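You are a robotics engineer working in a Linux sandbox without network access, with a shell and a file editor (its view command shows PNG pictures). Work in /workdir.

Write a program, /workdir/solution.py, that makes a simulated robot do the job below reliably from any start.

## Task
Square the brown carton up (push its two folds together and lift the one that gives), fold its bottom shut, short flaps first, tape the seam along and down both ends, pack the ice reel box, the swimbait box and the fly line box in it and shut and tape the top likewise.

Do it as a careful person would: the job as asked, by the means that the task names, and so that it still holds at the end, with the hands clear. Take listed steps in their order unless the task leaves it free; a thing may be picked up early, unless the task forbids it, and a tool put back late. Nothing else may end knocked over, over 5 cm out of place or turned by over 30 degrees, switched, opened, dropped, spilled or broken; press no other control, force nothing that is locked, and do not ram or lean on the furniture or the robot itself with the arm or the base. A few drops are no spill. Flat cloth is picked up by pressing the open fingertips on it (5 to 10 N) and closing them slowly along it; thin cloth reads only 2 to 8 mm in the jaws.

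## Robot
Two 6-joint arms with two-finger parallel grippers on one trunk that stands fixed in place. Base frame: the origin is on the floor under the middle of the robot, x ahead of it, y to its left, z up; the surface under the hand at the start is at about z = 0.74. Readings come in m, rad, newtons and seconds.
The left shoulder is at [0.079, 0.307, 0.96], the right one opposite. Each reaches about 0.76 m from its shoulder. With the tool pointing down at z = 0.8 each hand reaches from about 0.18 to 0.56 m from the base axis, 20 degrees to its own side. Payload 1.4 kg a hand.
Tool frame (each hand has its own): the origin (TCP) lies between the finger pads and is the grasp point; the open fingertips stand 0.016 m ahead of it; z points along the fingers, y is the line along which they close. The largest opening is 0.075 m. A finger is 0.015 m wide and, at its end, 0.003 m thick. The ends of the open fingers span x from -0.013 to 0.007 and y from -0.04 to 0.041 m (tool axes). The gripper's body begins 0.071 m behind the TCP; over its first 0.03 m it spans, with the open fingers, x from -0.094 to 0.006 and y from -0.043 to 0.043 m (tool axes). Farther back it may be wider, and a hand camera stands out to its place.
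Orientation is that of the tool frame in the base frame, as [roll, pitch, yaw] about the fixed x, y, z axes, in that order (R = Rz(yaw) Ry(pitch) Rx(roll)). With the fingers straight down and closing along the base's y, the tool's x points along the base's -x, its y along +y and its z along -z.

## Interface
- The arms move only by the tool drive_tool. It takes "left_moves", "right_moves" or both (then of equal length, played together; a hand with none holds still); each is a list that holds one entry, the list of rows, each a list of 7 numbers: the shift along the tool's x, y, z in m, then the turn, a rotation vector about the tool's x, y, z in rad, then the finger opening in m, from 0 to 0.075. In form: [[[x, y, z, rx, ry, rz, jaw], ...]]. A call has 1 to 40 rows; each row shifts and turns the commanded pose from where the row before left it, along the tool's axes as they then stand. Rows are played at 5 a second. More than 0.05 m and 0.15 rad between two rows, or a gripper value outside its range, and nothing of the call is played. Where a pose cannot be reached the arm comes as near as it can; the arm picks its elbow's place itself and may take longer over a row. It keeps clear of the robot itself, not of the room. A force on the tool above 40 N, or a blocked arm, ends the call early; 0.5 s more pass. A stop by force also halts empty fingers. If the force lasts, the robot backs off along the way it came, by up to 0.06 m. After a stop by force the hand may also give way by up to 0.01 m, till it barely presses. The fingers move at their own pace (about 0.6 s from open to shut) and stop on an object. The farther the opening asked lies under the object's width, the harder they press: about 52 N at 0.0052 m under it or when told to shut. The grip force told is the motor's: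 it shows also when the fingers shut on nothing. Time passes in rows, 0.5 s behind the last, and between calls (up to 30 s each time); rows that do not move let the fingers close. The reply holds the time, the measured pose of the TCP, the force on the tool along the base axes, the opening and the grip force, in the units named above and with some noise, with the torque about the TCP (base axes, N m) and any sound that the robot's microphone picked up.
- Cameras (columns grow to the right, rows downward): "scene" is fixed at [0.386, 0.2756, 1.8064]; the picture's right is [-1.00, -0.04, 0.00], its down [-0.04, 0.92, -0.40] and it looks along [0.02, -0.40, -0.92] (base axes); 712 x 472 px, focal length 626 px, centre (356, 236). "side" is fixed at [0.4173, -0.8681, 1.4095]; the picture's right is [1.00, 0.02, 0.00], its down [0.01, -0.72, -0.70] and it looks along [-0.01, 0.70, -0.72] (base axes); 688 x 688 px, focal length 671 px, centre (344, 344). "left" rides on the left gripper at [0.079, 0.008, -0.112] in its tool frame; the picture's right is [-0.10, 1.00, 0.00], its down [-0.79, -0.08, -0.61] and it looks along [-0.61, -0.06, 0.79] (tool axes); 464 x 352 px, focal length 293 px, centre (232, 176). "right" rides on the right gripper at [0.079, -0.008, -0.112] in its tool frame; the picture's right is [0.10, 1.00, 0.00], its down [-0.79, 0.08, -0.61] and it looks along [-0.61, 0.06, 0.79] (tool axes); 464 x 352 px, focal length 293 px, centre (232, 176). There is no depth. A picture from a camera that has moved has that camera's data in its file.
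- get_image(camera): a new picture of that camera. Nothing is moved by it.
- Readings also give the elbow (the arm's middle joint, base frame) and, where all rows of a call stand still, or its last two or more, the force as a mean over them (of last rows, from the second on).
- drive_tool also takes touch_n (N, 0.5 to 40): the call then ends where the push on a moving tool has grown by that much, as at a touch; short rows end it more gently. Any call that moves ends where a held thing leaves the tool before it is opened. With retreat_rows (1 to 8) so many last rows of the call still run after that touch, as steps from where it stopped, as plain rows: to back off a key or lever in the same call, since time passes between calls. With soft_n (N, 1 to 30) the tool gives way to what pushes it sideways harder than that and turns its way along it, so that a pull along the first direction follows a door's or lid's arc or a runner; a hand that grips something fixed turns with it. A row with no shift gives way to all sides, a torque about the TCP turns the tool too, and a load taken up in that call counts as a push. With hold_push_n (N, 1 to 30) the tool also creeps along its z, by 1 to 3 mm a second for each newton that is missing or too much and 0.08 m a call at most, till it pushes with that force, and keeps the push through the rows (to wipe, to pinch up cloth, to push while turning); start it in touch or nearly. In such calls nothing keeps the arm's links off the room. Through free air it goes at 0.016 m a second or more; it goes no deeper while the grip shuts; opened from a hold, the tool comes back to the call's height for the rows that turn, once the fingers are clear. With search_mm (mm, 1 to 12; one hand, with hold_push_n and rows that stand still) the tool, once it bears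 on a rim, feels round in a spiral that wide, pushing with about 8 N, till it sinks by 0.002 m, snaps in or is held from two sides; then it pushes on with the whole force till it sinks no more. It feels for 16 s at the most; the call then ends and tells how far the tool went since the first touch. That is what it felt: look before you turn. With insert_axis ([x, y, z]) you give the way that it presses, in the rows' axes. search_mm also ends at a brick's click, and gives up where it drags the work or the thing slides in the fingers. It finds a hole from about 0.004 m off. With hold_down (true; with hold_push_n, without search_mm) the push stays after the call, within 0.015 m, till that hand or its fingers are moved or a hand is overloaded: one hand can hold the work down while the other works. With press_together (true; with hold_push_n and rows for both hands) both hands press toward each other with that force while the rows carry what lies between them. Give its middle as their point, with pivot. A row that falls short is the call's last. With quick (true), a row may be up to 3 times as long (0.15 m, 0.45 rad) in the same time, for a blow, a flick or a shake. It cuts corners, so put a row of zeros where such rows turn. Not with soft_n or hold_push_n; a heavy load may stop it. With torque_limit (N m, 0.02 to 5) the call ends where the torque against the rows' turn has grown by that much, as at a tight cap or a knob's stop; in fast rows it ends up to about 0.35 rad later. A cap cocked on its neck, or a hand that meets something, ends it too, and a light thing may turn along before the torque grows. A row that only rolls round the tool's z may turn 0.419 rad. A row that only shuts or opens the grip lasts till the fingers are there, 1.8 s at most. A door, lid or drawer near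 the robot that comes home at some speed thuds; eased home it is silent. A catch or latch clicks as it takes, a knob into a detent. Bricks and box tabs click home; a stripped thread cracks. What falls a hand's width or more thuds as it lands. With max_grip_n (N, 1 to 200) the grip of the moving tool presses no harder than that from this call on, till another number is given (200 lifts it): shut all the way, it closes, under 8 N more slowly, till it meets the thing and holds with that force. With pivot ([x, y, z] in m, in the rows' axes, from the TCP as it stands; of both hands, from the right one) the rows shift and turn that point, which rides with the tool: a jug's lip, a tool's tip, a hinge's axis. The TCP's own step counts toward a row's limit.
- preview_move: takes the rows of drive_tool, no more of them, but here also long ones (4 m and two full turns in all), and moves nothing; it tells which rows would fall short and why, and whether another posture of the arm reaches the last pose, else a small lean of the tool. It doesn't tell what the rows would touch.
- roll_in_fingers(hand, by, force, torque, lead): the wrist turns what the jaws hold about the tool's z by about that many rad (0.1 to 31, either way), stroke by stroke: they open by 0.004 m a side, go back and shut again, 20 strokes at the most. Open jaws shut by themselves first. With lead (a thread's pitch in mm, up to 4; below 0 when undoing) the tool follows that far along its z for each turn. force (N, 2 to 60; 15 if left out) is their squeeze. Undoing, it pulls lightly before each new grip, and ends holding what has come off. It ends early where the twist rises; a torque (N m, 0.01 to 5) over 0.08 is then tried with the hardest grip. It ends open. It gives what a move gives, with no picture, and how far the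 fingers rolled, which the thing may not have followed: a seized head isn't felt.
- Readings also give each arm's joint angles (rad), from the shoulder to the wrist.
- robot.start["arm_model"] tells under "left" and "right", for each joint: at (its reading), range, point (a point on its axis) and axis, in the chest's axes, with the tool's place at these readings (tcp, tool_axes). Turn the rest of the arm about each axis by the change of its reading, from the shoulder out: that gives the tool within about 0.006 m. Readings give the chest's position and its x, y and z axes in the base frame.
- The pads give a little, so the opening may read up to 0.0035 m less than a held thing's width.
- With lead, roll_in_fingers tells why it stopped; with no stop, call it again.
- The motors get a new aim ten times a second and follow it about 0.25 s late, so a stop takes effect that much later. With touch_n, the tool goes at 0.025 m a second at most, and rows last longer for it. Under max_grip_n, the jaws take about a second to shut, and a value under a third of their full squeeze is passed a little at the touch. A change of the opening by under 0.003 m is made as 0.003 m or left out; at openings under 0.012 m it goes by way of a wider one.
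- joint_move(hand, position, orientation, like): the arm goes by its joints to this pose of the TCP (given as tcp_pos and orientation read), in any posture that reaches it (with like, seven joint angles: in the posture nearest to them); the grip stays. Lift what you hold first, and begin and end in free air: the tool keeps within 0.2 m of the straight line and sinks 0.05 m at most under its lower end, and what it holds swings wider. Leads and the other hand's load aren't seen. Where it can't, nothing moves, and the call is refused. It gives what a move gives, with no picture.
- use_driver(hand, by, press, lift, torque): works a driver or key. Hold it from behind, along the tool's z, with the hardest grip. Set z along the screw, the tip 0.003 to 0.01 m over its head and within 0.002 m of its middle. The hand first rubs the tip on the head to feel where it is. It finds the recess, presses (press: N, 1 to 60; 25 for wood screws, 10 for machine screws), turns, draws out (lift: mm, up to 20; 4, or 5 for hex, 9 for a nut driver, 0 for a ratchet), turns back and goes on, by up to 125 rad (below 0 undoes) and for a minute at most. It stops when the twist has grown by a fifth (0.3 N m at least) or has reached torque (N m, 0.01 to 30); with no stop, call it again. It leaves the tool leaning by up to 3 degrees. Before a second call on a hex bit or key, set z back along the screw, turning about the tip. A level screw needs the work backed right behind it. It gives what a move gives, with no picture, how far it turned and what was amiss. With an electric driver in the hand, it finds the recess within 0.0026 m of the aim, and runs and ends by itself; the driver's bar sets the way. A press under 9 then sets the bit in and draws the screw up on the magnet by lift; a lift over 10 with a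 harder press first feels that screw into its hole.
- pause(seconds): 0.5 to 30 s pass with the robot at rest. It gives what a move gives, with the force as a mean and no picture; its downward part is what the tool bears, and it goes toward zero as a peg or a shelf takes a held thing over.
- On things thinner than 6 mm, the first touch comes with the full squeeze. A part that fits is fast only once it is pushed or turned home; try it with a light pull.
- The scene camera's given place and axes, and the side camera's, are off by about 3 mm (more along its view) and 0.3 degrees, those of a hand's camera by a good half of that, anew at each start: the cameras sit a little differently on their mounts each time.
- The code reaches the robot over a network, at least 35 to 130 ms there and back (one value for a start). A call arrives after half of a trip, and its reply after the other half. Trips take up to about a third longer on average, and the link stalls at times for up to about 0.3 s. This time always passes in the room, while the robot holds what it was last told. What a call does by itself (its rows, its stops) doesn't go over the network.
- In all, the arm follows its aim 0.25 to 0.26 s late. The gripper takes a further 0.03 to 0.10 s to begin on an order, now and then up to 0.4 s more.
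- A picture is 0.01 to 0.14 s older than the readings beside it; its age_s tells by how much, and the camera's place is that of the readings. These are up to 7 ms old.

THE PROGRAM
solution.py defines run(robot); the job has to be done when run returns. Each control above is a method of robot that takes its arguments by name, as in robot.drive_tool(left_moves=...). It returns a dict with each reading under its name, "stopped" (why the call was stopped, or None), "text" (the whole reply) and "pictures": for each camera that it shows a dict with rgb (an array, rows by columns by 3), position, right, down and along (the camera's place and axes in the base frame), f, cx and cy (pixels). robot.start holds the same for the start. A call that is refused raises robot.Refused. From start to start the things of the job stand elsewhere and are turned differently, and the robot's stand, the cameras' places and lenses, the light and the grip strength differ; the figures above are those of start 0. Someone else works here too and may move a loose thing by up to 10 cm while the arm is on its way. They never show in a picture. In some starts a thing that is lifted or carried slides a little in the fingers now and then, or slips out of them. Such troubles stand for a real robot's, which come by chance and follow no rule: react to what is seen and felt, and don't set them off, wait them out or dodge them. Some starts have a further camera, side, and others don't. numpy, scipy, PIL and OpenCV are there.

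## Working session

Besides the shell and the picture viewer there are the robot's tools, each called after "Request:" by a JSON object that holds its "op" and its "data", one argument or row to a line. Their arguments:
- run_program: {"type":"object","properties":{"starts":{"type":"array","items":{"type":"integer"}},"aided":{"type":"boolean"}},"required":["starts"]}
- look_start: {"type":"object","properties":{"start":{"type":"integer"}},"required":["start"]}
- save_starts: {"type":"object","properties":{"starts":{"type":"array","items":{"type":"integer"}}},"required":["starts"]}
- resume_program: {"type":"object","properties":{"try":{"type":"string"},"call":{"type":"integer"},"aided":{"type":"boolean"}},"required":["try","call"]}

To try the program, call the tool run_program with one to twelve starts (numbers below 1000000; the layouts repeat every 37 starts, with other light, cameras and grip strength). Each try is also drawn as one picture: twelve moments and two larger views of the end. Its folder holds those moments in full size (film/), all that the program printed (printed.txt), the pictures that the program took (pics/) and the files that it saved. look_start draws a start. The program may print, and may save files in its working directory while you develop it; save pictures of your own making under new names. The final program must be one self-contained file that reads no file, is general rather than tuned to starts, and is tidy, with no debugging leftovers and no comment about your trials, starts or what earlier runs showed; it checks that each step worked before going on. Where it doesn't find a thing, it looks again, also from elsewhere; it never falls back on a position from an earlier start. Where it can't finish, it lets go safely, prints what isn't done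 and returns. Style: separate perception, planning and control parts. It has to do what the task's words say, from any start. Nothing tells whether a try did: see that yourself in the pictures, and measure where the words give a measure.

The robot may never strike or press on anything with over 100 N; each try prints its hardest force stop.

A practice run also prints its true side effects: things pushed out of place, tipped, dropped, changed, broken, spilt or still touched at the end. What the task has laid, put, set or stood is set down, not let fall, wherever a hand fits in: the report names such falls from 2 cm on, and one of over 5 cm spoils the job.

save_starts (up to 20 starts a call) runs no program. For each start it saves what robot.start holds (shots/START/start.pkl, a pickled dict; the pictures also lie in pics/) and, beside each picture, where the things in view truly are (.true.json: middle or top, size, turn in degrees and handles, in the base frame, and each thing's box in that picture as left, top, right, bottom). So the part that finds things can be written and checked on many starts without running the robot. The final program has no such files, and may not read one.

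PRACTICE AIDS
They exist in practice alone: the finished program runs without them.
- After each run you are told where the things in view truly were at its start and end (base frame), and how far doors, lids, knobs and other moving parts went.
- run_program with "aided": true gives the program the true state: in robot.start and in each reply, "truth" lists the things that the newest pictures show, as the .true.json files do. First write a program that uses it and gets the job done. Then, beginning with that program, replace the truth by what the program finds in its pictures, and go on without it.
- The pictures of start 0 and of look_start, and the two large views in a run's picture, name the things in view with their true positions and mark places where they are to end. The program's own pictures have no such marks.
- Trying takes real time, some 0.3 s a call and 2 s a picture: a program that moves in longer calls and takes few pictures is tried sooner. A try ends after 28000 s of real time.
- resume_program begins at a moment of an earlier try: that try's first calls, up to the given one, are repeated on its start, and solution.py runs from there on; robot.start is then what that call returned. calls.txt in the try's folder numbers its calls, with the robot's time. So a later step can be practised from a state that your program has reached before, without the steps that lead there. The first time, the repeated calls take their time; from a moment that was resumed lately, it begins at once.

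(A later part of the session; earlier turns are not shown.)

```bash
cd /workdir && cat src/60_rig.py && cat src/62_lookout.py && cat dev/mk.sh
```

```text
# ----------------------------------------------------------------------------------------------
# Control: the arms
# ----------------------------------------------------------------------------------------------

ROW_TIME, MOST_ROWS = 0.2, 40


def thinned(start, path, shift, turn):
    """Few of a way's poses, with about this shift or turn between them."""
    poses = np.array([start, *path])
    distance, angle = gap(poses[:-1], poses[1:])
    cost = np.append(0, np.cumsum(np.maximum(np.maximum(distance / shift, angle / turn), 1e-6)))
    places = np.interp(np.linspace(0, cost[-1], int(np.ceil(1.05 * cost[-1])) + 1)[1:], cost, np.arange(len(poses)))
    return [between(poses[k], poses[k + 1], place - k)
            for place, k in zip(places, np.minimum(places.astype(int), len(poses) - 2))]


class Rig:
    """The robot, driven by the true poses of its hands."""

    def __init__(self, robot, scene):
        self.robot, self.scene, self.reading = robot, scene, robot.start
        self.calibration = Calibration(robot.start)
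        self.sent = {hand: read_pose(robot.start, hand) for hand in HANDS}
        self.openings = dict.fromkeys(HANDS, OPEN)
        self.held, self.fallen, self.heard = {}, set(), []
        eyes = [picture["position"] for camera, picture in robot.start["pictures"].items() if camera not in HANDS]
        self.rests = {hand: plan_rest(hand, eyes) for hand in HANDS}

    def at(self, hand):
        return self.calibration.true(hand, read_pose(self.reading, hand))

    def gap(self, hand):
        return self.reading[hand + "_finger_gap"]

    def force(self, hand):
        return np.array(self.reading[hand + "_contact_force"])

    def load(self, hand):
        if hand in self.held:
            name, grip = self.held[hand]
            return self.scene.things[name].load(grip)

    def balls(self, hand):
        return arm_balls(hand, self.at(hand), self.gap(hand), self.load(hand))

    def view(self, camera, picture=None):
        picture = picture or self.robot.get_image(camera=camera)["pictures"][camera]
        return View(camera, picture, self.calibration, [arm_balls(h, self.at(h), self.gap(h)) for h in HANDS])

    def bearing(self, hand, tools):
        """The poses to aim at, so that a heavy load does not pull the hand down from these."""
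        name, grip = self.held.get(hand, (None, None))
        return pressing(hand, tools, GUN_WEIGHT * Z, apply(inverse(grip), GUN_WEIGHT_POINT)) if name == GUN else tools

    def follow(self, paths, speed=0.1, spin=0.6, still=0, **options):
        """Move hands together through equally many poses each. Gives whether a wanted touch has ended the move."""
        aims = {hand: np.concatenate([[self.sent[hand]], self.calibration.read(hand, self.bearing(hand, np.array(path)))])
                for hand, path in paths.items()}
        distance, angle = np.max([gap(path[:-1], path[1:]) for path in aims.values()], axis=0)
        counts = np.ceil(np.maximum(distance / speed, angle / spin) / ROW_TIME - 0.02).astype(int)
        steps = [(k, (n + 1) / count) for k, count in enumerate(counts) for n in range(count)]
        steps += [(len(counts) - 1, 1)] * max(still, not steps)
        for first in range(0, len(steps), MOST_ROWS):
            moves = {}
            for hand, path in aims.items():
                rows = []
                for k, share in steps[first:first + MOST_ROWS]:
                    aim = between(path[k], path[k + 1], share)
                    step, self.sent[hand] = inverse(self.sent[hand]) @ aim, aim
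                    rows.append([float(value) for value in (*step[:3, 3], *rotvec_of(step), self.openings[hand])])
                moves[hand + "_moves"] = [rows]
            trouble = self.call(self.robot.drive_tool, **moves, **options)
            if trouble:
                self.sent.update({hand: read_pose(self.reading, hand) for hand in paths})
                if "touch_n" in options and "as was asked" in trouble:
                    return True
                raise Mishap(trouble)
        return False

    def call(self, control, **arguments):
        """Gives what has cut the call short, if anything."""
        try:
            self.reading = control(**arguments)
        except self.robot.Refused as refusal:
            return "refused: " + str(refusal)
        lines, trouble = self.reading["text"].split("\n"), self.reading["stopped"]
        self.heard += [sound for line in lines if line.startswith("heard") for sound in re.findall(r"\w+", line)]
        if trouble:
            self.sent = {hand: read_pose(self.reading, hand) for hand in HANDS}
        for hand, (name, grip) in list(self.held.items()):
            thing, frame = self.scene.things[name], self.at(hand) @ inverse(grip)
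            if self.gap(hand) < 0.012 or f"({hand} hand): the held thing left" in str(trouble):
                self.fallen.add(self.release(hand))
                frame, trouble = thing.resting(frame), f"the {name} has slipped out of the fingers"
            self.scene.put(at(thing, frame))
        return trouble or next((line for line in lines if "out of reach" in line), None)

    def hold(self, hand, name, grip, tool):
        """Note that a hand has taken a thing with its tool at a pose, and give the pose at which the thing lay."""
        self.held[hand] = name, grip
        self.fallen.discard(name)
        return tool @ inverse(grip)

    def release(self, hand):
        """Note that a hand carries its load no longer, and give the load's name."""
        return self.held.pop(hand)[0]

    def play(self, *strokes, **manner):
        return self.follow({stroke.hand: stroke.aims() for stroke in strokes}, **manner)

    def pause(self, seconds):
        if trouble := self.call(self.robot.pause, seconds=seconds):
            raise Mishap(trouble)

    def set_fingers(self, hand, opening, force=200, rows=4):
        self.openings[hand] = opening
        trouble = self.call(self.robot.drive_tool, max_grip_n=force,
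                            **{hand + "_moves": [[[0.0] * 6 + [float(opening)]] * rows]})
        if trouble and "left the tool" not in trouble:
            raise Mishap(trouble)

    def rooms(self, hand, opening):
        """The clearances of an arm from each thing, the table and the robot, as a function of its tool's poses."""
        load, other = self.load(hand), self.balls(OTHER[hand])
        scene = self.scene.without(*[name for name, _ in self.held.values()])
        groups = [scene.blocks(*set(scene.things) - {name}) for name in scene.things] + [[TABLE_BLOCK]]
        groups += [scene.carton.blocks()] if CARTON in scene.things else []

        def rooms(tools):
            balls = arm_balls(hand, tools, opening, load)
            return np.stack([*(clearance(balls, group) for group in groups), own_room(balls), spacing(balls, other) - 0.03], -1)

        return rooms

    def travel(self, hand, goal, opening=None):
        """Take a hand through free air to a pose; the other arm makes way if it has to."""
        opening = self.openings[hand] if opening is None else opening
        self.make_way(hand, [goal])
        rooms = self.rooms(hand, self.gap(hand) if hand in self.held else max(opening, self.gap(hand)))
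        path = free_path(hand, self.at(hand), goal, rooms)
        if path is None:
            raise Mishap(f"the {hand} arm finds no free way")
        self.openings[hand] = opening
        speed, spin = (0.16, 0.55) if hand in self.held else (0.24, 0.72)
        self.follow({hand: thinned(self.at(hand), path, speed * ROW_TIME, spin * ROW_TIME)}, speed, spin, still=1)
        distance, angle = gap(self.sent[hand], read_pose(self.reading, hand))
        if hand not in self.held and (distance > 0.004 or angle > 2 * DEG):
            self.sent[hand] = read_pose(self.reading, hand)
            self.follow({hand: [goal]}, still=1)

    def make_way(self, hand, tools):
        """Draw the other arm back if it is idle and near any of these poses."""
        other = OTHER[hand]
        near = spacing(arm_balls(hand, np.array(tools), OPEN, self.load(hand)), self.balls(other)).min() < 0.06
        if near and other not in self.held and not self.resting(other):
            self.rest(other)

    def resting(self, hand):
        return gap(self.at(hand), self.rests[hand])[0] < 0.03

    def rest(self, *hands):
        for hand in hands:
            if not self.resting(hand):
                self.travel(hand, self.rests[hand])

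    def withdraw(self):
        """Stop pressing with both hands at once, and back each out of whatever it has stopped in."""
        self.follow({hand: [self.at(hand)] for hand in HANDS}, 0.06)
        scene = self.scene.without(*[name for name, _ in self.held.values()])
        for hand in HANDS:
            if hand not in self.held and self.reading[hand + "_gripper_force"] > 2 and self.gap(hand) > BOARD / 3:
                self.set_fingers(hand, min(self.gap(hand) + 0.025, OPEN))
        for hand in sorted(HANDS, key=lambda hand: hand not in self.held):
            if self.rooms(hand, self.gap(hand))(self.at(hand)).min() < 0.02:
                way = plan_withdrawal(scene, hand, self.at(hand), self.gap(hand), self.balls(OTHER[hand]), self.load(hand))
                self.follow({hand: [way]}, 0.06)


# ----------------------------------------------------------------------------------------------
# Control: taking pictures and keeping the scene up to date
# ----------------------------------------------------------------------------------------------

SEARCH_SPOTS = (("right", 0.43, -0.5), ("left", 0.45, 0.2), ("left", 0.62, 0.1), ("right", 0.45, -0.2),
                ("left", 0.3, 0.1), ("right", 0.3, -0.45), ("left", 0.45, 0.38), ("right", 0.55, -0.62),
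                ("right", 0.65, -0.2))
SURE, FAIR, FEW_POINTS, BARE, STAYS_SHUT = 0.7, 0.35, 25, 0.05, 66 * DEG


class Lookout:
    def __init__(self, rig):
        self.rig, self.scene = rig, rig.scene
        self.fixed = [camera for camera in rig.calibration.cameras if camera not in HANDS]

    def views(self, *hands):
        """New pictures from the fixed cameras and from these hands where they are."""
        return [self.rig.view(camera) for camera in self.fixed + list(hands)]

    def look(self, hand, points, **wishes):
        """Take a hand's camera to where it sees the points."""
        rig = self.rig
        rig.travel(hand, plan_look(self.scene, hand, rig.calibration.mounts[hand], rig.at(hand), rig.balls(OTHER[hand]),
                                   points, **wishes))
        return rig.view(hand)

    def look_over(self, hand, x, y):
        return self.look(hand, np.column_stack(grid(x + vec(-0.12, 0, 0.12), y + vec(-0.13, 0, 0.13), [TABLE])),
                         distance=0.4)

    def survey(self):
        """Calibrate hands and cameras on the flat carton, and find everything."""
        rig, scene = self.rig, self.scene
        scene.put(at(Thing(LEAFLET, {}, [Block(pose((0.8, -0.1, 0.88)), (0.56, 1.0, 0.3))]), pose()))
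        views = [rig.view(camera, picture) for camera, picture in rig.reading["pictures"].items()]
        rig.rest(*HANDS)
        views += self.views()
        flat = Carton(frame=lying(upright(TABLE * Z, -SHUT), FLAT))
        for spots in np.array_split(np.arange(len(SEARCH_SPOTS)), 4):
            views += [self.look_over(*SEARCH_SPOTS[k]) for k in spots[:2]]
            rough = [view for view in views if view.camera not in HANDS]
            fits = [refined(rough, guess, TRUNK) for guess in guesses(views, flat, [flat.frame[:3, :3]])]
            scene.put(best_fit(fits).thing)
            for hand in HANDS:
                rig.rest(OTHER[hand])
                earlier = []
                for _ in range(5):
                    views.append(self.look(hand, scene.carton.hull().rim(0, 0.13), unlike=earlier, distance=0.36))
                    earlier.append(rig.at(hand))
            rig.rest(*HANDS)
            if rig.calibration.fit(views, scene.carton, TRUNK + PLINTHS).share > FAIR:
                break
        else:
            raise Stuck(f"the {CARTON} is nowhere to be seen")
        scene.put(right_way_round(views, scene.carton))
        scene.table = find_table(views)
        del scene.things[LEAFLET]
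        for thing in [leaflet(), tape_gun(), *map(item, ITEMS)]:
            scene.put(self.search([thing], [np.eye(3)], views))

    def search(self, shapes, attitudes, views):
        """Find a thing anywhere; where these views don't show it, look from elsewhere."""
        name = shapes[0].name
        for hand, x, y in [(None, 0, 0), ("neither", 0, 0), *SEARCH_SPOTS]:
            if hand == "neither":
                self.rig.rest(*HANDS)
                views = [view for view in views if view.camera in HANDS] + self.views()
            elif hand in self.rig.held:
                continue
            elif hand:
                views = views + [self.look_over(hand, x, y)]
            fit = best_fit(find(views, shape, attitudes, self.scene.hiding(name)) for shape in shapes)
            if fit.hits >= FEW_POINTS and fit.share >= FAIR * (0.6 if name == LEAFLET else 1):
                return fit.thing
        raise Stuck(f"the {name} is nowhere to be seen")

    def glance(self, name, views, *other_shapes):
        """Correct a thing's pose by these views. Gives False if they show that it is gone."""
        shapes, hiding = [self.scene.things[name], *other_shapes], self.scene.hiding(name)
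        fit = best_fit(refined(views, shape, hiding) for shape in shapes)
        if fit.shown < FEW_POINTS:
            return True
        if fit.share < SURE:
            fit = best_fit([fit] + [find(views, shape, [shape.frame[:3, :3]], hiding) for shape in shapes])
        if fit.share < SURE and name in ITEMS:
            tipped = find(views, fit.thing, resting_attitudes(fit.thing), hiding)
            fit = tipped if tipped.share > max(SURE, fit.share + 0.15) and tipped.hits > fit.hits else fit
        if fit.share >= FAIR:
            self.scene.put(nearest_twin(fit.thing, shapes[0].frame))
        return fit.share >= FAIR

    def locate(self, name, views, *other_shapes):
        """Correct a thing's pose by these views, or find it anew if it is not there."""
        if not self.glance(name, views, *other_shapes):
            self.find_anew(name, views, *other_shapes)
        return self.scene.things[name]

    def find_anew(self, name, views, *other_shapes):
        thing = self.scene.things[name]
        self.scene.put(nearest_twin(self.search([thing, *other_shapes], resting_attitudes(thing), views), thing.frame))

    def inspect(self, name, hands=None, *other_shapes):
        """Locate a thing with a hand's camera brought to look at it."""
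        shapes = (self.scene.things[name], *other_shapes) if other_shapes else ()
        self.glance(name, self.views(), *other_shapes)
        thing = self.scene.things[name]
        points = apply(thing.frame, thing.corners())
        hands = hands or [max(set(HANDS) - set(self.rig.held), key=lambda hand: SIDE[hand] * points[:, 1].mean())]
        return self.locate(name, [self.look(hand, points) for hand in hands] + self.views(), *shapes)

    def inspect_load(self, hand, from_aside=False):
        """Find out how a thing sits in a hand's fingers; from aside, the other hand's camera sees how it is tilted."""
        rig, (name, _), other = self.rig, self.rig.held[hand], OTHER[hand]
        thing, tool, aside = self.scene.things[name], rig.at(hand), []
        if from_aside:
            aside = [self.look(other, apply(thing.frame, thing.solids[0].corners()), distance=0.28,
                               facing=tool[:3, 1] * np.sign(tool[:3, 1] @ (ARM_BASE[other] - tool[:3, 3])))]
            aside[0].doubt = 0.02
        fit = refined(aside + self.views(hand), thing, self.scene.hiding(name), NARROWING, tool)
        if fit.share < (FAIR + SURE) / 2:
            raise Mishap(f"the {name} has shifted in the fingers")
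        self.scene.put(fit.thing)
        rig.held[hand] = name, inverse(fit.thing.frame) @ tool
        return rig.held[hand][1]

    def inspect_flaps(self, hand, flaps=(), angle=0):
        """Locate the standing carton and read its upper flaps, of which this hand may have folded some to an angle."""
        scene, before = self.scene, self.scene.carton.upper
        self.glance(CARTON, self.views(hand), scene.carton.folded(flaps, angle))
        scene.put(scene.carton.changed(upper=before))
        frame = scene.carton.rightward().frame
        points = apply(frame, np.column_stack(grid((-0.11, 0, 0.11), (-0.07, 0.07), [LID])))
        views = [self.look(eye, points, facing=unit(Z - 0.7 * SIDE[eye] * frame[:3, 0]), distance=0.27)
                 for eye in (hand, OTHER[hand]) if eye not in self.rig.held] + self.views()
        carton = self.locate(CARTON, views, scene.carton.folded(flaps, angle))
        open_to_view = SHORTS + LONGS if carton.upper[list(LONGS)].max() < 20 * DEG else LONGS
        self.read_flaps(views, flaps, [index for index in open_to_view if index not in flaps])

    def read_flaps(self, views, flaps, untouched=()):
        """Read the angles of some upper flaps, and check those of untouched ones. Gives the least of the former."""
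        carton, hiding = self.scene.carton, self.scene.hiding(CARTON)
        for index in (*flaps, *untouched):
            carton = with_flap_read(views, carton, index, hiding, 7.0 if index in untouched else 2.0)
        self.scene.put(refined(views, carton, hiding, NARROWING[2:]).thing)
        return self.scene.carton.upper[list(flaps)].min(initial=np.pi)

    def relocate_carton(self, views, closely):
        """Find the carton after a move that was cut short; one that lies may have opened or fallen flat."""
        carton = self.scene.carton
        unfolded = not carton.stands() and max(*carton.upper, *carton.lower) < 20 * DEG
        carton = self.locate(CARTON, views, *(opening_stages(carton.place()) if unfolded else ()))
        if closely and carton.stands():
            self.inspect_flaps("right")
        elif closely:
            self.inspect(CARTON)

    def sees_inside(self, hand, name):
        """Whether a box shows within the open carton, from where the hand is or else from right above."""
        carton, (colour, _) = self.scene.carton, ITEMS[name]
        if not carton.stands() or carton.lower.min() < 80 * DEG:
            return False
        points = apply(carton.frame, np.column_stack(grid(np.arange(-9, 10) / 100, np.arange(-6, 7) / 100, [0])))

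        def shows(view):
            view.chroma -= TINT_IN_CARTON
            return np.sum(view.clear_to(points, carton.blocks()) & (sample(view.like(colour), view.project(points)) > 0.5)) > 8

        return shows(self.rig.view(hand)) or any(
            shows(self.look(hand, points[::7], facing=unit(Z + 0.3 * carton.frame[:3, :3] @ side))) for side in SIDES)

    def inspect_tape(self):
        """Whether the long flaps stay shut, and tape lies along the seam and down both ends."""
        self.rig.rest(*HANDS)
        carton, views = self.scene.carton, self.views()
        for hand, end in (("right", X), ("left", -X)):
            points = apply(carton.frame, [ON_END * end + LID * Z, ON_END * end - 0.01 * Z, LID * Z])
            views.append(self.look(hand, points, facing=carton.frame[:3, :3] @ unit(end + 0.2 * Z), distance=0.26))
        self.locate(CARTON, views)
        if self.read_flaps(views, LONGS) < STAYS_SHUT:
            self.inspect_flaps("right", LONGS, SHUT)
        if self.scene.carton.upper[list(LONGS)].min() < STAYS_SHUT:
            return False
        self.scene.put(self.scene.carton.folded(range(4), SHUT))
        return not np.any(tape_contrasts(views, self.scene.carton) < BARE)


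#!/bin/bash
# mk.sh [KEY=value ...] : development build.  RESUME=runs/x/state_k.pkl STOP=n NO_SIDE=1 KEEP=1 EXTRA=file
cd /workdir; RESUME=; STOP=99; NO_SIDE=0; KEEP=0; EXTRA=; SPLIT=; for a in "$@"; do eval "$a"; done
{ cat src/*.py; echo "RESUME='/workdir/$RESUME';STOP_BEFORE=$STOP;NO_SIDE=$NO_SIDE;KEEP_VIEWS=$KEEP;SPLIT='$SPLIT'"; cat dev/wrap.py $EXTRA; } > solution.py; python3 -c "import ast;ast.parse(open('solution.py').read())"
```

```bash
cd /workdir && cat src/44_plan_flaps.py | head -80 && cat src/49_plan_places.py && cat dev/wrap.py
```

```text
# ----------------------------------------------------------------------------------------------
# Planning: folding flaps. The carton is light and slides, so flaps are pressed from above or pinched
# ----------------------------------------------------------------------------------------------

TIP_HEEL, TIP_TOE, SLANT = vec(-0.013, 0, 0.016), vec(0.007, 0, 0.016), vec(-0.034, 0, -0.015)
PINCH_OPENING, STRADDLE = 0.03, 0.06
CREASE_MOMENT, SQUEEZE = 1.9, 5
BENDS, SPRINGS_TO, FOLDED, TUCK = vec(100, 100, 83, 83) * DEG, 0.58, 48 * DEG, 52 * DEG


def both_fingers(opening):
    finger = FINGER_BALLS + (0, opening / 2, 0, 0)
    return np.vstack([finger, finger * (1, -1, 1, 1)])


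def pinches(carton, flaps=range(4)):
    """Tool poses in the carton's frame that pinch an upper flap, poses clear of it to come from, and their worth."""
    turn, camera, along, depth, rising = grid(np.arange(-70, 71, 10) * DEG, vec(-1, 1), np.linspace(-1, 1, 7),
                                              vec(0, 0.012), vec(0, 1))
    axes = tool_axes(swung(-X, Y, turn), camera[:, None] * swung(Y, X, turn))
    fingers = both_fingers(PINCH_OPENING)
    alone, grips, hovers, scores = at(carton, pose()), [], [], []
    for index in flaps:
        board = carton.solids[3 * index + 1]
        spots = depth[:, None] * X + along[:, None] * (board.half[1] - 0.022) * Y
        back = unit(1.5 * rising[:, None] * X - axes[:, :, 2])
        ways = board.frame @ placed(TIP, axes, spots + np.arange(0, 0.101, 0.01)[:, None, None] * back)
        clear = clearance(moved_balls(ways, fingers), [alone.hull()]) > 0.012
        room = np.minimum(clearance(moved_balls(ways[:6], fingers), alone.without_flap(index)).min(axis=0),
                          clearance(moved_balls(ways[0], PALM_BALLS), alone.blocks()))
        grips.append(ways[0])
        hovers.append(ways[clear.argmax(axis=0), np.arange(len(axes))])
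        scores.append(clear[-1] * np.minimum(PER_METRE * room + 0.05, AMPLE) - 0.03 * np.abs(along) - 2 * depth)
    grips, hovers, scores = map(np.concatenate, (grips, hovers, scores))
    return grips[scores > 0.1], hovers[scores > 0.1], scores[scores > 0.1]


def pinch_worths(scene, hand, grips, hovers, score):
    """The worth of coming to each of these grips."""
    halfway = shifted(grips, (hovers - grips)[:, :3, 3] / 2)
    return worth(hand, [grips, halfway, hovers], PINCH_OPENING, scene.blocks(CARTON) + [TABLE_BLOCK], score=score)


def flatness(angle):
    """From 0 for an upright flap to 1 for one that is flat enough to be pressed from above."""
    return np.clip(angle / (50 * DEG), 0, 1)


def on_flap(side, angle, axes, along, hooked):
    """The pose that sets the shut fingertips on a flap's face or, hooked, their slanted back on its free edge."""
    out, face = swung(Z, -side, angle), swung(side, Z, angle)
    nearer = -np.sign(axes[..., 1] @ (face + Z))[..., None] * Y
    point = np.where(hooked[..., None], SLANT + 0.010 * nearer + 0.4 * flatness(angle) * (TIP_HEEL - SLANT), TIP)
    spot = crease(side) + np.where(hooked, FLAP, FLAP - 0.024)[..., None] * out + along[..., None] * cross(Z, side)
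    sunk = np.max([dot(point - corner - 0.003 * nearer, face @ axes) for corner in (TIP_HEEL, TIP_TOE)], axis=0)
    return placed(point, axes, spot + (BOARD / 2 + np.maximum(sunk, 0))[..., None] * face)


class Clasp:
    """A hand's way to a hold on the carton, its opening on that way, and to what it then shuts, how hard."""

    def __init__(self, hand, tools, astride=False):
        self.hand, self.tools = hand, np.asarray(tools)
        self.opening, self.shut, self.force = (STRADDLE, 0.026, 15) if astride else (PINCH_OPENING, 0, 200)


def plan_straddle(scene, index):
    """The worth and the way down astride an end wall, with one finger outside it and the other on its folded flap."""
    carton, side = scene.carton, SIDES[index]
    seat, across = carton.seat(index), cross(Z, side)
    tilt, camera, along = grid(np.arange(-45, 46, 3) * DEG, vec(-1, 1), np.arange(-0.03, 0.031, 0.01))
    axes = tool_axes(swung(-Z, across, tilt), camera[:, None] * across)
    spots = crease(side) - 0.015 * side + along[:, None] * across
    over, high, low = (seat @ placed(TIP, axes, spots + height * Z) for height in (0.095, 0.05, -0.037))
    beside = [block for k in LONGS for block in carton.blocks()[3 * k:3 * k + 2]] + scene.blocks(CARTON)
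    ways, scores = [], []
    for hand in HANDS:
        outward = cross(unit((seat[:3, 3] - ARM_BASE[hand]) * (1, 1, 0)), Z)
        ways.append(np.array([placed(TIP, rot(18 * DEG * outward) @ over[:, :3, :3], apply(over, TIP)), high, low]))
        scores.append(worth(hand, ways[-1], STRADDLE, beside) - np.abs(along))
# ----------------------------------------------------------------------------------------------
# Planning: the places on the table at which both arms can do each part of the work
# ----------------------------------------------------------------------------------------------

SQUARING_PLACE = upright(vec(0.41, -0.06, TABLE), -105 * DEG)
LYING_PLACE = upright(vec(0.4, -0.1, TABLE), -118 * DEG)
TAPING_PLACE = upright(vec(0.425, -0.19, TABLE), -45 * DEG)
ROLLING_PLACES = upright(vec((0.35, -0.04, TABLE), (0.335, -0.03, TABLE), (0.43, 0.02, TABLE)), vec(-80, -82, -90) * DEG)
PACKING_PLACE = upright(vec(0.335, 0.075, TABLE), -44 * DEG)
WORK_AREA = Block(pose((0.36, -0.18, TABLE)), (0.44, 0.66, 0.2))


def around(place, shift, turn):
    """Places near one, the nearest first."""
    steps = np.linspace(-1, 1, 9)
    x, y, yaw = grid(shift * steps, shift * steps, turn * steps[::2])
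    order = np.argsort(np.hypot(x, y) + 0.15 * np.abs(yaw), kind="stable")
    return shifted(place @ upright(vec(0, 0, 0), yaw), np.column_stack([x, y, 0 * x]))[order]


def free_places(scene, carton, places, attitude=np.eye(3), room=0.025, overhang=0.015):
    """The carton's poses at those places where it has the table under it and keeps clear of other things."""
    frames = carton.resting(places @ pose(axes=attitude))
    rim = apply(frames, at(carton, pose()).hull().rim(0, 0.03))
    free = clearance(with_radii(rim, np.zeros(rim.shape[1])), scene.blocks(CARTON) + TRUNK) > room
    support = scene.inland(rim).min(axis=1) + overhang
    return some(frames[free & (support > min(0, support[free].max(initial=-0.03) - 0.01))], "for the carton")


def either_way(frames):
    """Each pose and its half turn about the vertical."""
    return np.array([frame @ upright(vec(0, 0, 0), turn) for frame in frames for turn in (0, np.pi)])


def taping_places(scene):
    """The nearer to the robot the carton has to stand, the more it is turned for the right arm's sake."""
    places = around(TAPING_PLACE, 0.06, 10 * DEG)
    nearer = np.maximum(TAPING_PLACE[0, 3] - places[:, 0, 3], 0)
    return free_places(scene.without(*ITEMS), Carton(0), places @ upright(vec(0, 0, 0), -4 * nearer))


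def packing_places(scene):
    return free_places(scene, Carton(0, lower=[SHUT] * 4), around(PACKING_PLACE, 0.08, 20 * DEG), room=0.012,
                       overhang=0.045)


def needed_room(scene, squaring_place):
    """The blocks of air that the carton and the hands will take up."""
    blocks = [WORK_AREA, Block(packing_places(scene.without(*ITEMS))[0], (0.26, 0.19, 0.3))]
    if scene.carton.is_flat():
        sweep = between(scene.carton.place() @ FLAT_MIDDLE, squaring_place @ FLAT_MIDDLE, np.linspace(0, 1, 6))
        blocks += [Block(frame, np.add(FLAT_SIZE, 0.04)) for frame in sweep]
    return blocks


def intrusion(box, blocks):
    return -min(block.distance(apply(box.frame, box.solids[0].rim(0, 0.02))).min() for block in blocks)


def is_handy(scene, name):
    """Whether the left hand can well take a box once the open carton stands at its packing place."""
    later = scene.having(Carton(0, lower=[SHUT] * 4, frame=packing_places(scene.without(*ITEMS))[0]))
    return np.any(picks(later, name, "left")[1] > 3 * LEAST)


def best_place(scene, places, planner):
    """Of the carton's present pose and some places spread widely, the one that suits a piece of work best."""
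    frames = [scene.carton.frame, *scene.carton.resting(places[::len(places) // 20 + 1])]
    worths = vec(*[planned_worth(planner, scene.having(at(scene.carton, frame))) for frame in frames])
    return frames[np.argmax(np.minimum(worths, 0.16) - 0.3 * gap(np.array(frames), frames[0])[0])]


def plan_stand_up(scene):
    """The pinch that stands a lying carton on its far end, at the taping place if it can."""
    places = taping_places(scene)
    goals = either_way(np.concatenate([places[:1], places[3:20:8], places[40::40]]))
    return plan_pinch(scene, [scene.carton.resting(goal) for goal in goals], swinging_ways)


def lying_places(scene):
    """Poses for a lying carton at which the right hand can well take it by a flap, the best first."""
    grips, hovers, fits = pinches(scene.carton)
    frames = free_places(scene, scene.carton, around(LYING_PLACE, 0.06, 8 * DEG), rot(SHUT * X), 0.008, overhang=0.06)
    frames = frames[::len(frames) // 60 + 1]
    worths = [pinch_worths(scene, "right", frame @ grips, frame @ hovers, fits).max() for frame in frames]
    return frames[np.argsort(0.5 * gap(frames, scene.carton.frame)[0] - np.minimum(worths, 0.28))]


def rolling_places(scene, rolled=0):
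    """Poses for a carton that is rolled toward the robot, a quarter turn at a time, till its open end is up."""
    carton = scene.carton
    quarter = int(carton.frame[2, 2] > -0.7) + rolled
    return free_places(scene, carton, around(ROLLING_PLACES[quarter], 0.04, 10 * DEG),
                       rot((2 + quarter) * SHUT * X), room=0.012)


def plan_roll(scene):
    return plan_squeeze(scene, rolling_places(scene, 1)[:80:4])


def squaring_worths(scene, places):
    """How good these places are for squaring the carton: in reach, on the table and clear of the other things."""
    room, support = flat_room(scene, places)
    return np.min([Squaring(places, FLAT).worth(scene.blocks(CARTON)), 20 * room, 10 * support + 0.1], axis=0)


def stand_up_worth(scene, place):
    return planned_worth(plan_stand_up, scene.having(Carton(0, frame=lying(place, SHUT))))


def plan_squaring_place(scene):
    """Where to square the carton, so that it is also handy for standing it up; and the worth of that place."""
    places = around(SQUARING_PLACE, 0.06, 8 * DEG)
    score = squaring_worths(scene, places)
    distance, angle = gap(places, SQUARING_PLACE)
    plans = []
    for index in np.argsort(distance + 0.15 * angle - np.minimum(score, 0.22))[:12]:
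        plans.append((places[index], min(score[index], stand_up_worth(scene, places[index]) + 0.02)))
        if plans[-1][1] > 0.2:
            break
    return max(plans, key=lambda plan: plan[1])



# ======================= development wrapper (not part of the program) =======================
import pickle, sys, types, glob, time, traceback, os, builtins
np.set_printoptions(precision=3, suppress=True, linewidth=220)
class Dev:
    truth = {}; fresh = (); calls = 0; clock = 0; log = None; job = None; nview = 0
def dlog(*a):
    print(f'[{Dev.calls} {Dev.clock:.0f}s]', *a, file=Dev.log, flush=True)
class Spy:
    def __init__(s, robot):
        s.robot = robot; s.start = robot.start; s.Refused = robot.Refused; s.note(robot.start)
        if NO_SIDE and 'side' in s.start.get('pictures', {}):
            s.start = dict(s.start); s.start['pictures'] = {k: v for k, v in s.start['pictures'].items() if k != 'side'}
    def note(s, r):
        Dev.clock = r.get('clock', Dev.clock)
        for t in r.get('truth') or []:
            n = t['name'].replace('red ', ''); o = Dev.truth.get(n)
            if o and (n in ITEMS or n == GUN) and n not in [v[0] for v in (Dev.job.rig.held.values() if Dev.job else ())] and (np.linalg.norm(np.subtract(t['centre'], o['centre'])) > .004 or abs(t['yaw'] - o['yaw']) > 3):
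                dlog('   MOVED', n, o['centre'], o['yaw'], '->', t['centre'], t['yaw'], t['tilt'])
        for t in r.get('truth') or []: Dev.truth[t['name'].replace('brown carton ', '').replace('red ', '')] = t
        Dev.fresh = [t['name'].replace('brown carton ', '').replace('red ', '') for t in r.get('truth') or []]
    def __getattr__(s, name):
        def call(**kw):
            r = getattr(s.robot, name)(**kw); Dev.calls += 1; s.note(r)
            if name != 'get_image':
                ex = [l for l in r['text'].split('\n') if l and not l.startswith(('left_', 'right_', 'clock', 'chest', 'left joints', 'right joints', 'stops so far'))]
                if ex: dlog('   !', ex)
            return r
        return call
def state():
    T = Dev.truth
    if 'brown carton' not in T: return ''
    g = lambda n: (f"{T[n]['now']:.0f}" + ('' if n in Dev.fresh else '?')) if n in T else '-'
    c = T['brown carton']
    return f"w{g('right wall')} b " + ' '.join(g(n + ' bottom flap') for n in ('left', 'right', 'front', 'back')) + ' t ' + ' '.join(g(n + ' top flap') for n in ('left', 'right', 'front', 'back')) + f" @{c['centre'][0]:.3f},{c['centre'][1]:.3f},{c['centre'][2]:.3f} y{c['yaw']:.0f} t{c['tilt']:.0f}"
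def xyy(f): return f"({f[0,3]:.3f},{f[1,3]:.3f},{f[2,3]:.3f},{heading(f[:3,0])/DEG:.0f})"
def error(thing):
    T = Dev.truth
    if thing.name not in T: return 'no truth'
    t = T[thing.name]; stale = '' if thing.name in Dev.fresh else '(stale)'
    if thing.name == CARTON:
        mine = [thing.blocks()[k].frame[:3, 3] for k in (6, 9)]
        e = min((m - t['centre'] for m in mine), key=np.linalg.norm)
        ax = np.array(T['front bottom flap']['axis']) if 'front bottom flap' in T else swung(X, Y, t['yaw'] * DEG)
        return f"err{(1000*e).round(1)} {wrap(heading(thing.frame[:3,0])-heading(ax),np.pi)/DEG:+.1f}d lean{thing.lean/DEG:.1f} up{(thing.upper/DEG).round()} {stale} {state()}"
    return f"err{(1000*(thing.frame[:3,3]-t['centre'])).round(1)} {wrap(heading(thing.frame[:3,0])-t['yaw']*DEG,2*np.pi if thing.name==GUN else np.pi)/DEG:+.1f}d tilt{t['tilt']} {stale}"
def caller(skip=('follow', 'play', 'f', 'travel', 'look', 'rest', 'make_way')):
    f = sys._getframe(2); names = []
    while f and f.f_code.co_name in skip: names.append(f.f_code.co_name); f = f.f_back
    return f'{f.f_code.co_name}:{f.f_lineno}' + ('>travel' if 'travel' in names else '')
def patch(cls, name, after):
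    old = getattr(cls, name)
    def f(s, *a, **k):
        r = old(s, *a, **k); after(s, r, *a, **k); return r
    setattr(cls, name, f)
def true_blocks():
    out = {}
    for n, t in Dev.truth.items():
        if 'pivot' in t:
            c, a = np.array(t['centre']), unit(np.array(t['axis'], float)); o = c - t['pivot']; o = unit(o - a * (o @ a))
            short = n.split()[0] in ('left', 'right')
            size = (FLAP, (0.143 if short else 0.213), BOARD) if 'flap' in n else ((0.15, 0.0934, BOARD) if short else (0.22, 0.101, BOARD))
            out[''.join(w[0] for w in n.split()) + ('' if n in Dev.fresh else '?')] = Block(pose(c, np.column_stack([o, a, cross(o, a)])), size)
        elif n in ITEMS and t['tilt'] < 10: out[n[:3]] = Block(upright(vec(*t['centre']), t['yaw'] * DEG), ITEMS[n][1])
        elif n == GUN and t['tilt'] < 10:
            for k, b in enumerate(moved(upright(vec(*t['centre']), t['yaw'] * DEG), tape_gun().solids)): out[f'gun{min(k,2)}' + "'" * (k - 2)] = b
    out['table'] = TABLE_BLOCK
    return out
def contacts(rig, h, near=.003):
    balls = rig.balls(h); o = ''
    for n, b in true_blocks().items():
        if h in rig.held and n[:3] in rig.held[h][0]: continue
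        d = b.distance(balls[:, :3]) - balls[:, 3]
        for g, sl in (('f', FINGERS), ('P', PALM), ('L', LINKS), ('H', slice(59, None))):
            if len(d[sl]) and d[sl].min() < near: k = d[sl].argmin(); o += f" {g}{k % 15 if g == 'f' else k}:{n}{1000*d[sl].min():+.0f}"
    return o
def after_follow(s, r, paths, *a, **k):
    o = caller()
    for h in paths:
        d = inverse(s.sent[h]) @ read_pose(s.reading, h)
        o += f" | {h[0]}{s.at(h)[:3,3]} e{(1000*(read_pose(s.reading,h)[:3,3]-s.sent[h][:3,3])).round()} {np.linalg.norm(rotvec_of(d))/DEG:.1f}d F{s.force(h).round()} g{1000*s.gap(h):.0f}{contacts(s, h)}"
        if h in s.held and s.held[h][0] in Dev.fresh:
            n, g = s.held[h]; f = s.at(h) @ inverse(g); o += f" held{(1000 * (np.array(Dev.truth[n]['centre']) - f[:3, 3]) @ s.at(h)[:3, :3]).round()}"
    dlog(o + (roller_note(s) if 'right' in paths else ''), '' if 'travel' in o else state())
patch(Rig, 'follow', after_follow)
_follow = Rig.follow
def f(s, paths, *a, **k):
    who = caller().split(':')[0]; n = len(next(iter(paths.values())))
    if who not in SPLIT.split(',') or n < 4 or 'travel' in caller(): return _follow(s, paths, *a, **k)
    for i in range(0, n, 2):
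        r = _follow(s, {h: p[i:i + 2] for h, p in paths.items()}, *a, **k)
        if KEEP_VIEWS:
            c = 'side' if 'side' in s.calibration.cameras else 'scene'
            cv2.imwrite(f'snap_{Dev.calls:04d}.png', np.asarray(s.robot.get_image(camera=c)['pictures'][c]['rgb'], np.uint8)[..., ::-1])
    return r
Rig.follow = f
patch(Rig, 'set_fingers', lambda s, r, h, *a, **k: dlog('fingers', h, f"{1000*s.gap(h):.1f}mm {s.reading[h+'_gripper_force']}N"))
patch(Rig, 'pause', lambda s, r, *a: dlog('pause', a, state()))
patch(Lookout, 'locate', lambda s, r, name, views, *a: dlog('LOC', name, xyy(r.frame), [v.camera[:2] for v in views], error(r)))
patch(Lookout, 'search', lambda s, r, thing, *a: dlog('FOUND', r.name, xyy(r.frame), error(r)))
patch(Lookout, 'inspect_flaps', lambda s, r, *a: dlog('FLAPS', xyy(s.scene.carton.frame), error(s.scene.carton)))
patch(Calibration, 'fit', lambda s, r, *a: dlog('CAL', r.hits, r.shown, [(s.offsets[h] / DEG).round(1) for h in HANDS], error(r.thing)))
_view_init = View.__init__
def view_init(s, camera, picture, calibration, arms):
    _view_init(s, camera, picture, calibration, arms)
    s.recipe = (int(np.asarray(picture['rgb'], np.int64).sum()), {k: v for k, v in picture.items() if k != 'rgb'}, [np.float32(a) for a in arms])
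View.__init__ = view_init
def keep(kind, *what):
    with open('fits.pkl', 'ab') as h: Dump(h).dump((Dev.calls, kind, dict(Dev.truth), *what))
_refined = refined
def after_load(s, g, hand, *a, **k):
    n = s.rig.held[hand][0]; t = Dev.truth.get(n); f = s.scene.things[n].frame; o = ''
    if t:
        o = f"err{(1000*(f[:3,3]-t['centre']) @ f[:3,:3]).round(1)}"
        if n == GUN: o += f" handle{(1000*(apply(f,HANDLE)-t['handles'][0]) @ f[:3,:3]).round(1)}"
    dlog('LOAD', n, g[:3, 3].round(4), g[:3, 2].round(3), o, '' if n in Dev.fresh else '(stale)')
patch(Lookout, 'inspect_load', after_load)
def refined(views, thing, *a):
    fit = _refined(views, thing, *a)
    if sys._getframe(1).f_code.co_name in ('glance', '<genexpr>', 'inspect_flaps', 'inspect_load') and sys._getframe(2).f_code.co_name != 'find':
        dlog('   fit', thing.name, fit.hits, fit.shown, f'{fit.share:.2f}'); keep('refined', views, thing, a, fit.thing)
    return fit
_find = find
def find(views, thing, *a):
    fit = _find(views, thing, *a); dlog('   find', thing.name, fit.hits, fit.shown, f'{fit.share:.2f}', len(views)); keep('find', views, thing, a, fit.thing); return fit
class Dump(pickle.Pickler):
    def persistent_id(s, o):
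        if isinstance(o, Spy): return 'robot'
        if isinstance(o, View): return ('view', o.camera, o.frame, *o.recipe)
        if isinstance(o, (type, types.FunctionType)) and globals().get(o.__name__) is o: return o.__name__
    def reducer_override(s, o):
        if globals().get(type(o).__name__) is type(o) and hasattr(o, '__dict__') and type(o).__module__ == Dev.__module__: return (object.__new__, (type(o),), o.__dict__)
        return NotImplemented
def dump(o, f):
    with open(f, 'wb') as h: Dump(h).dump(o)
    np.savetxt(f[:-3] + 'key', state_key(o[0].rig.reading))
def state_key(r): return vec(r['clock'] / 1000, *r['left_tcp_pos'], *r['right_tcp_pos'], *r['left_joint angles'], *r['right_joint angles'])
def undump(f, robot=None):
    class U(pickle.Unpickler):
        def persistent_load(s, p): return robot if p == 'robot' else globals()[p]
    return U(open(f, 'rb')).load()
def run(robot):
    Dev.log = open('log.txt', 'w'); spy = Spy(robot); first = 0; t0 = time.time()
    if robot.start['clock'] > 0:
        f = os.environ.get('STATE') or RESUME
        if not f.endswith('pkl'):
            f = min(glob.glob('/workdir/runs/*/state_*.key'), key=lambda p: np.abs(np.loadtxt(p) - state_key(robot.start)).sum())[:-3] + 'pkl'
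            print('state', f[14:], np.abs(np.loadtxt(f[:-3] + 'key') - state_key(robot.start)).sum().round(3))
        job, first, Dev.calls, Dev.truth = undump(f, spy); job.rig.reading = robot.start if 'left_tcp_pos' in robot.start else job.rig.reading
        Dev.fresh = (); job.rig.calibration.take(job.rig.calibration.values)
    else: job = Job(spy)
    Dev.job = job
    for k, (name, step) in enumerate(job.steps()):
        if k < first: continue
        if k >= STOP_BEFORE: break
        job.rig.pause(0.5); dump((job, k, Dev.calls, Dev.truth), f'state_{k}.pkl'); dlog('=====', k, name, f'real={time.time()-t0:.0f}')
        try: step()
        except Exception:
            tb = traceback.extract_tb(sys.exc_info()[2]); print('FAILED', k, name, repr(sys.exc_info()[1]), '<'.join(f'{f.name}:{f.lineno}' for f in tb[::-1][:6])); return
    job.rig.pause(0.5); dump((job, k + (k < STOP_BEFORE), Dev.calls, Dev.truth), f'state_{k + (k < STOP_BEFORE)}.pkl')
    print(f'end call {Dev.calls} t={Dev.clock:.0f} real={time.time()-t0:.0f}', state())
_print = builtins.print
def print(*a, **k):
    _print(*a, **k)
    if 'file' not in k and Dev.log: _print('PRINT', *a, file=Dev.log, flush=True)
def revive(robot, f):
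    """For experiments at any call: the job of an earlier state, with the hands where they are now."""
    Dev.log = open('log.txt', 'w'); spy = Spy(robot)
    job, _, _, truth = undump('/workdir/runs/' + f, spy); Dev.truth = {**truth, **Dev.truth}; Dev.job = job; rig = job.rig; rig.calibration.take(rig.calibration.values)
    rig.reading = robot.start if 'left_tcp_pos' in robot.start else spy.pause(seconds=.5)
    rig.sent = {h: read_pose(rig.reading, h) for h in HANDS}
    rig.openings = {h: 0 if rig.reading[h + '_gripper_force'] > 2 else min(rig.gap(h), OPEN) for h in HANDS}
    return job
_tape_contrasts = tape_contrasts if 'tape_contrasts' in globals() else None
def tape_contrasts(*a):
    r = _tape_contrasts(*a); dlog('TAPE', r.round(2)); return r
def roller_note(rig):
    if rig.held.get('right', [0])[0] != GUN or GUN not in Dev.truth or 'handles' not in Dev.truth[GUN]: return ''
    F = inverse(rig.scene.carton.frame); g = F @ rig.at('right') @ inverse(rig.held['right'][1]); t = Dev.truth[GUN]
    c, h = (apply(F, vec(*p)) for p in (t['centre'], t['handles'][0]))
    a = np.arctan2((c - h)[2], (c - h)[0]) - np.arctan2(.017, .091); r = c + ROLLER[0] * swung(X, Z, a) + ROLLER[1] * swung(Z, -X, a)
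    return f" roller{(1000*apply(g, ROLLER)).round()} true{(1000*r).round()}" if abs(r[1]) < .03 and abs(r[0]) < .2 else ''
```

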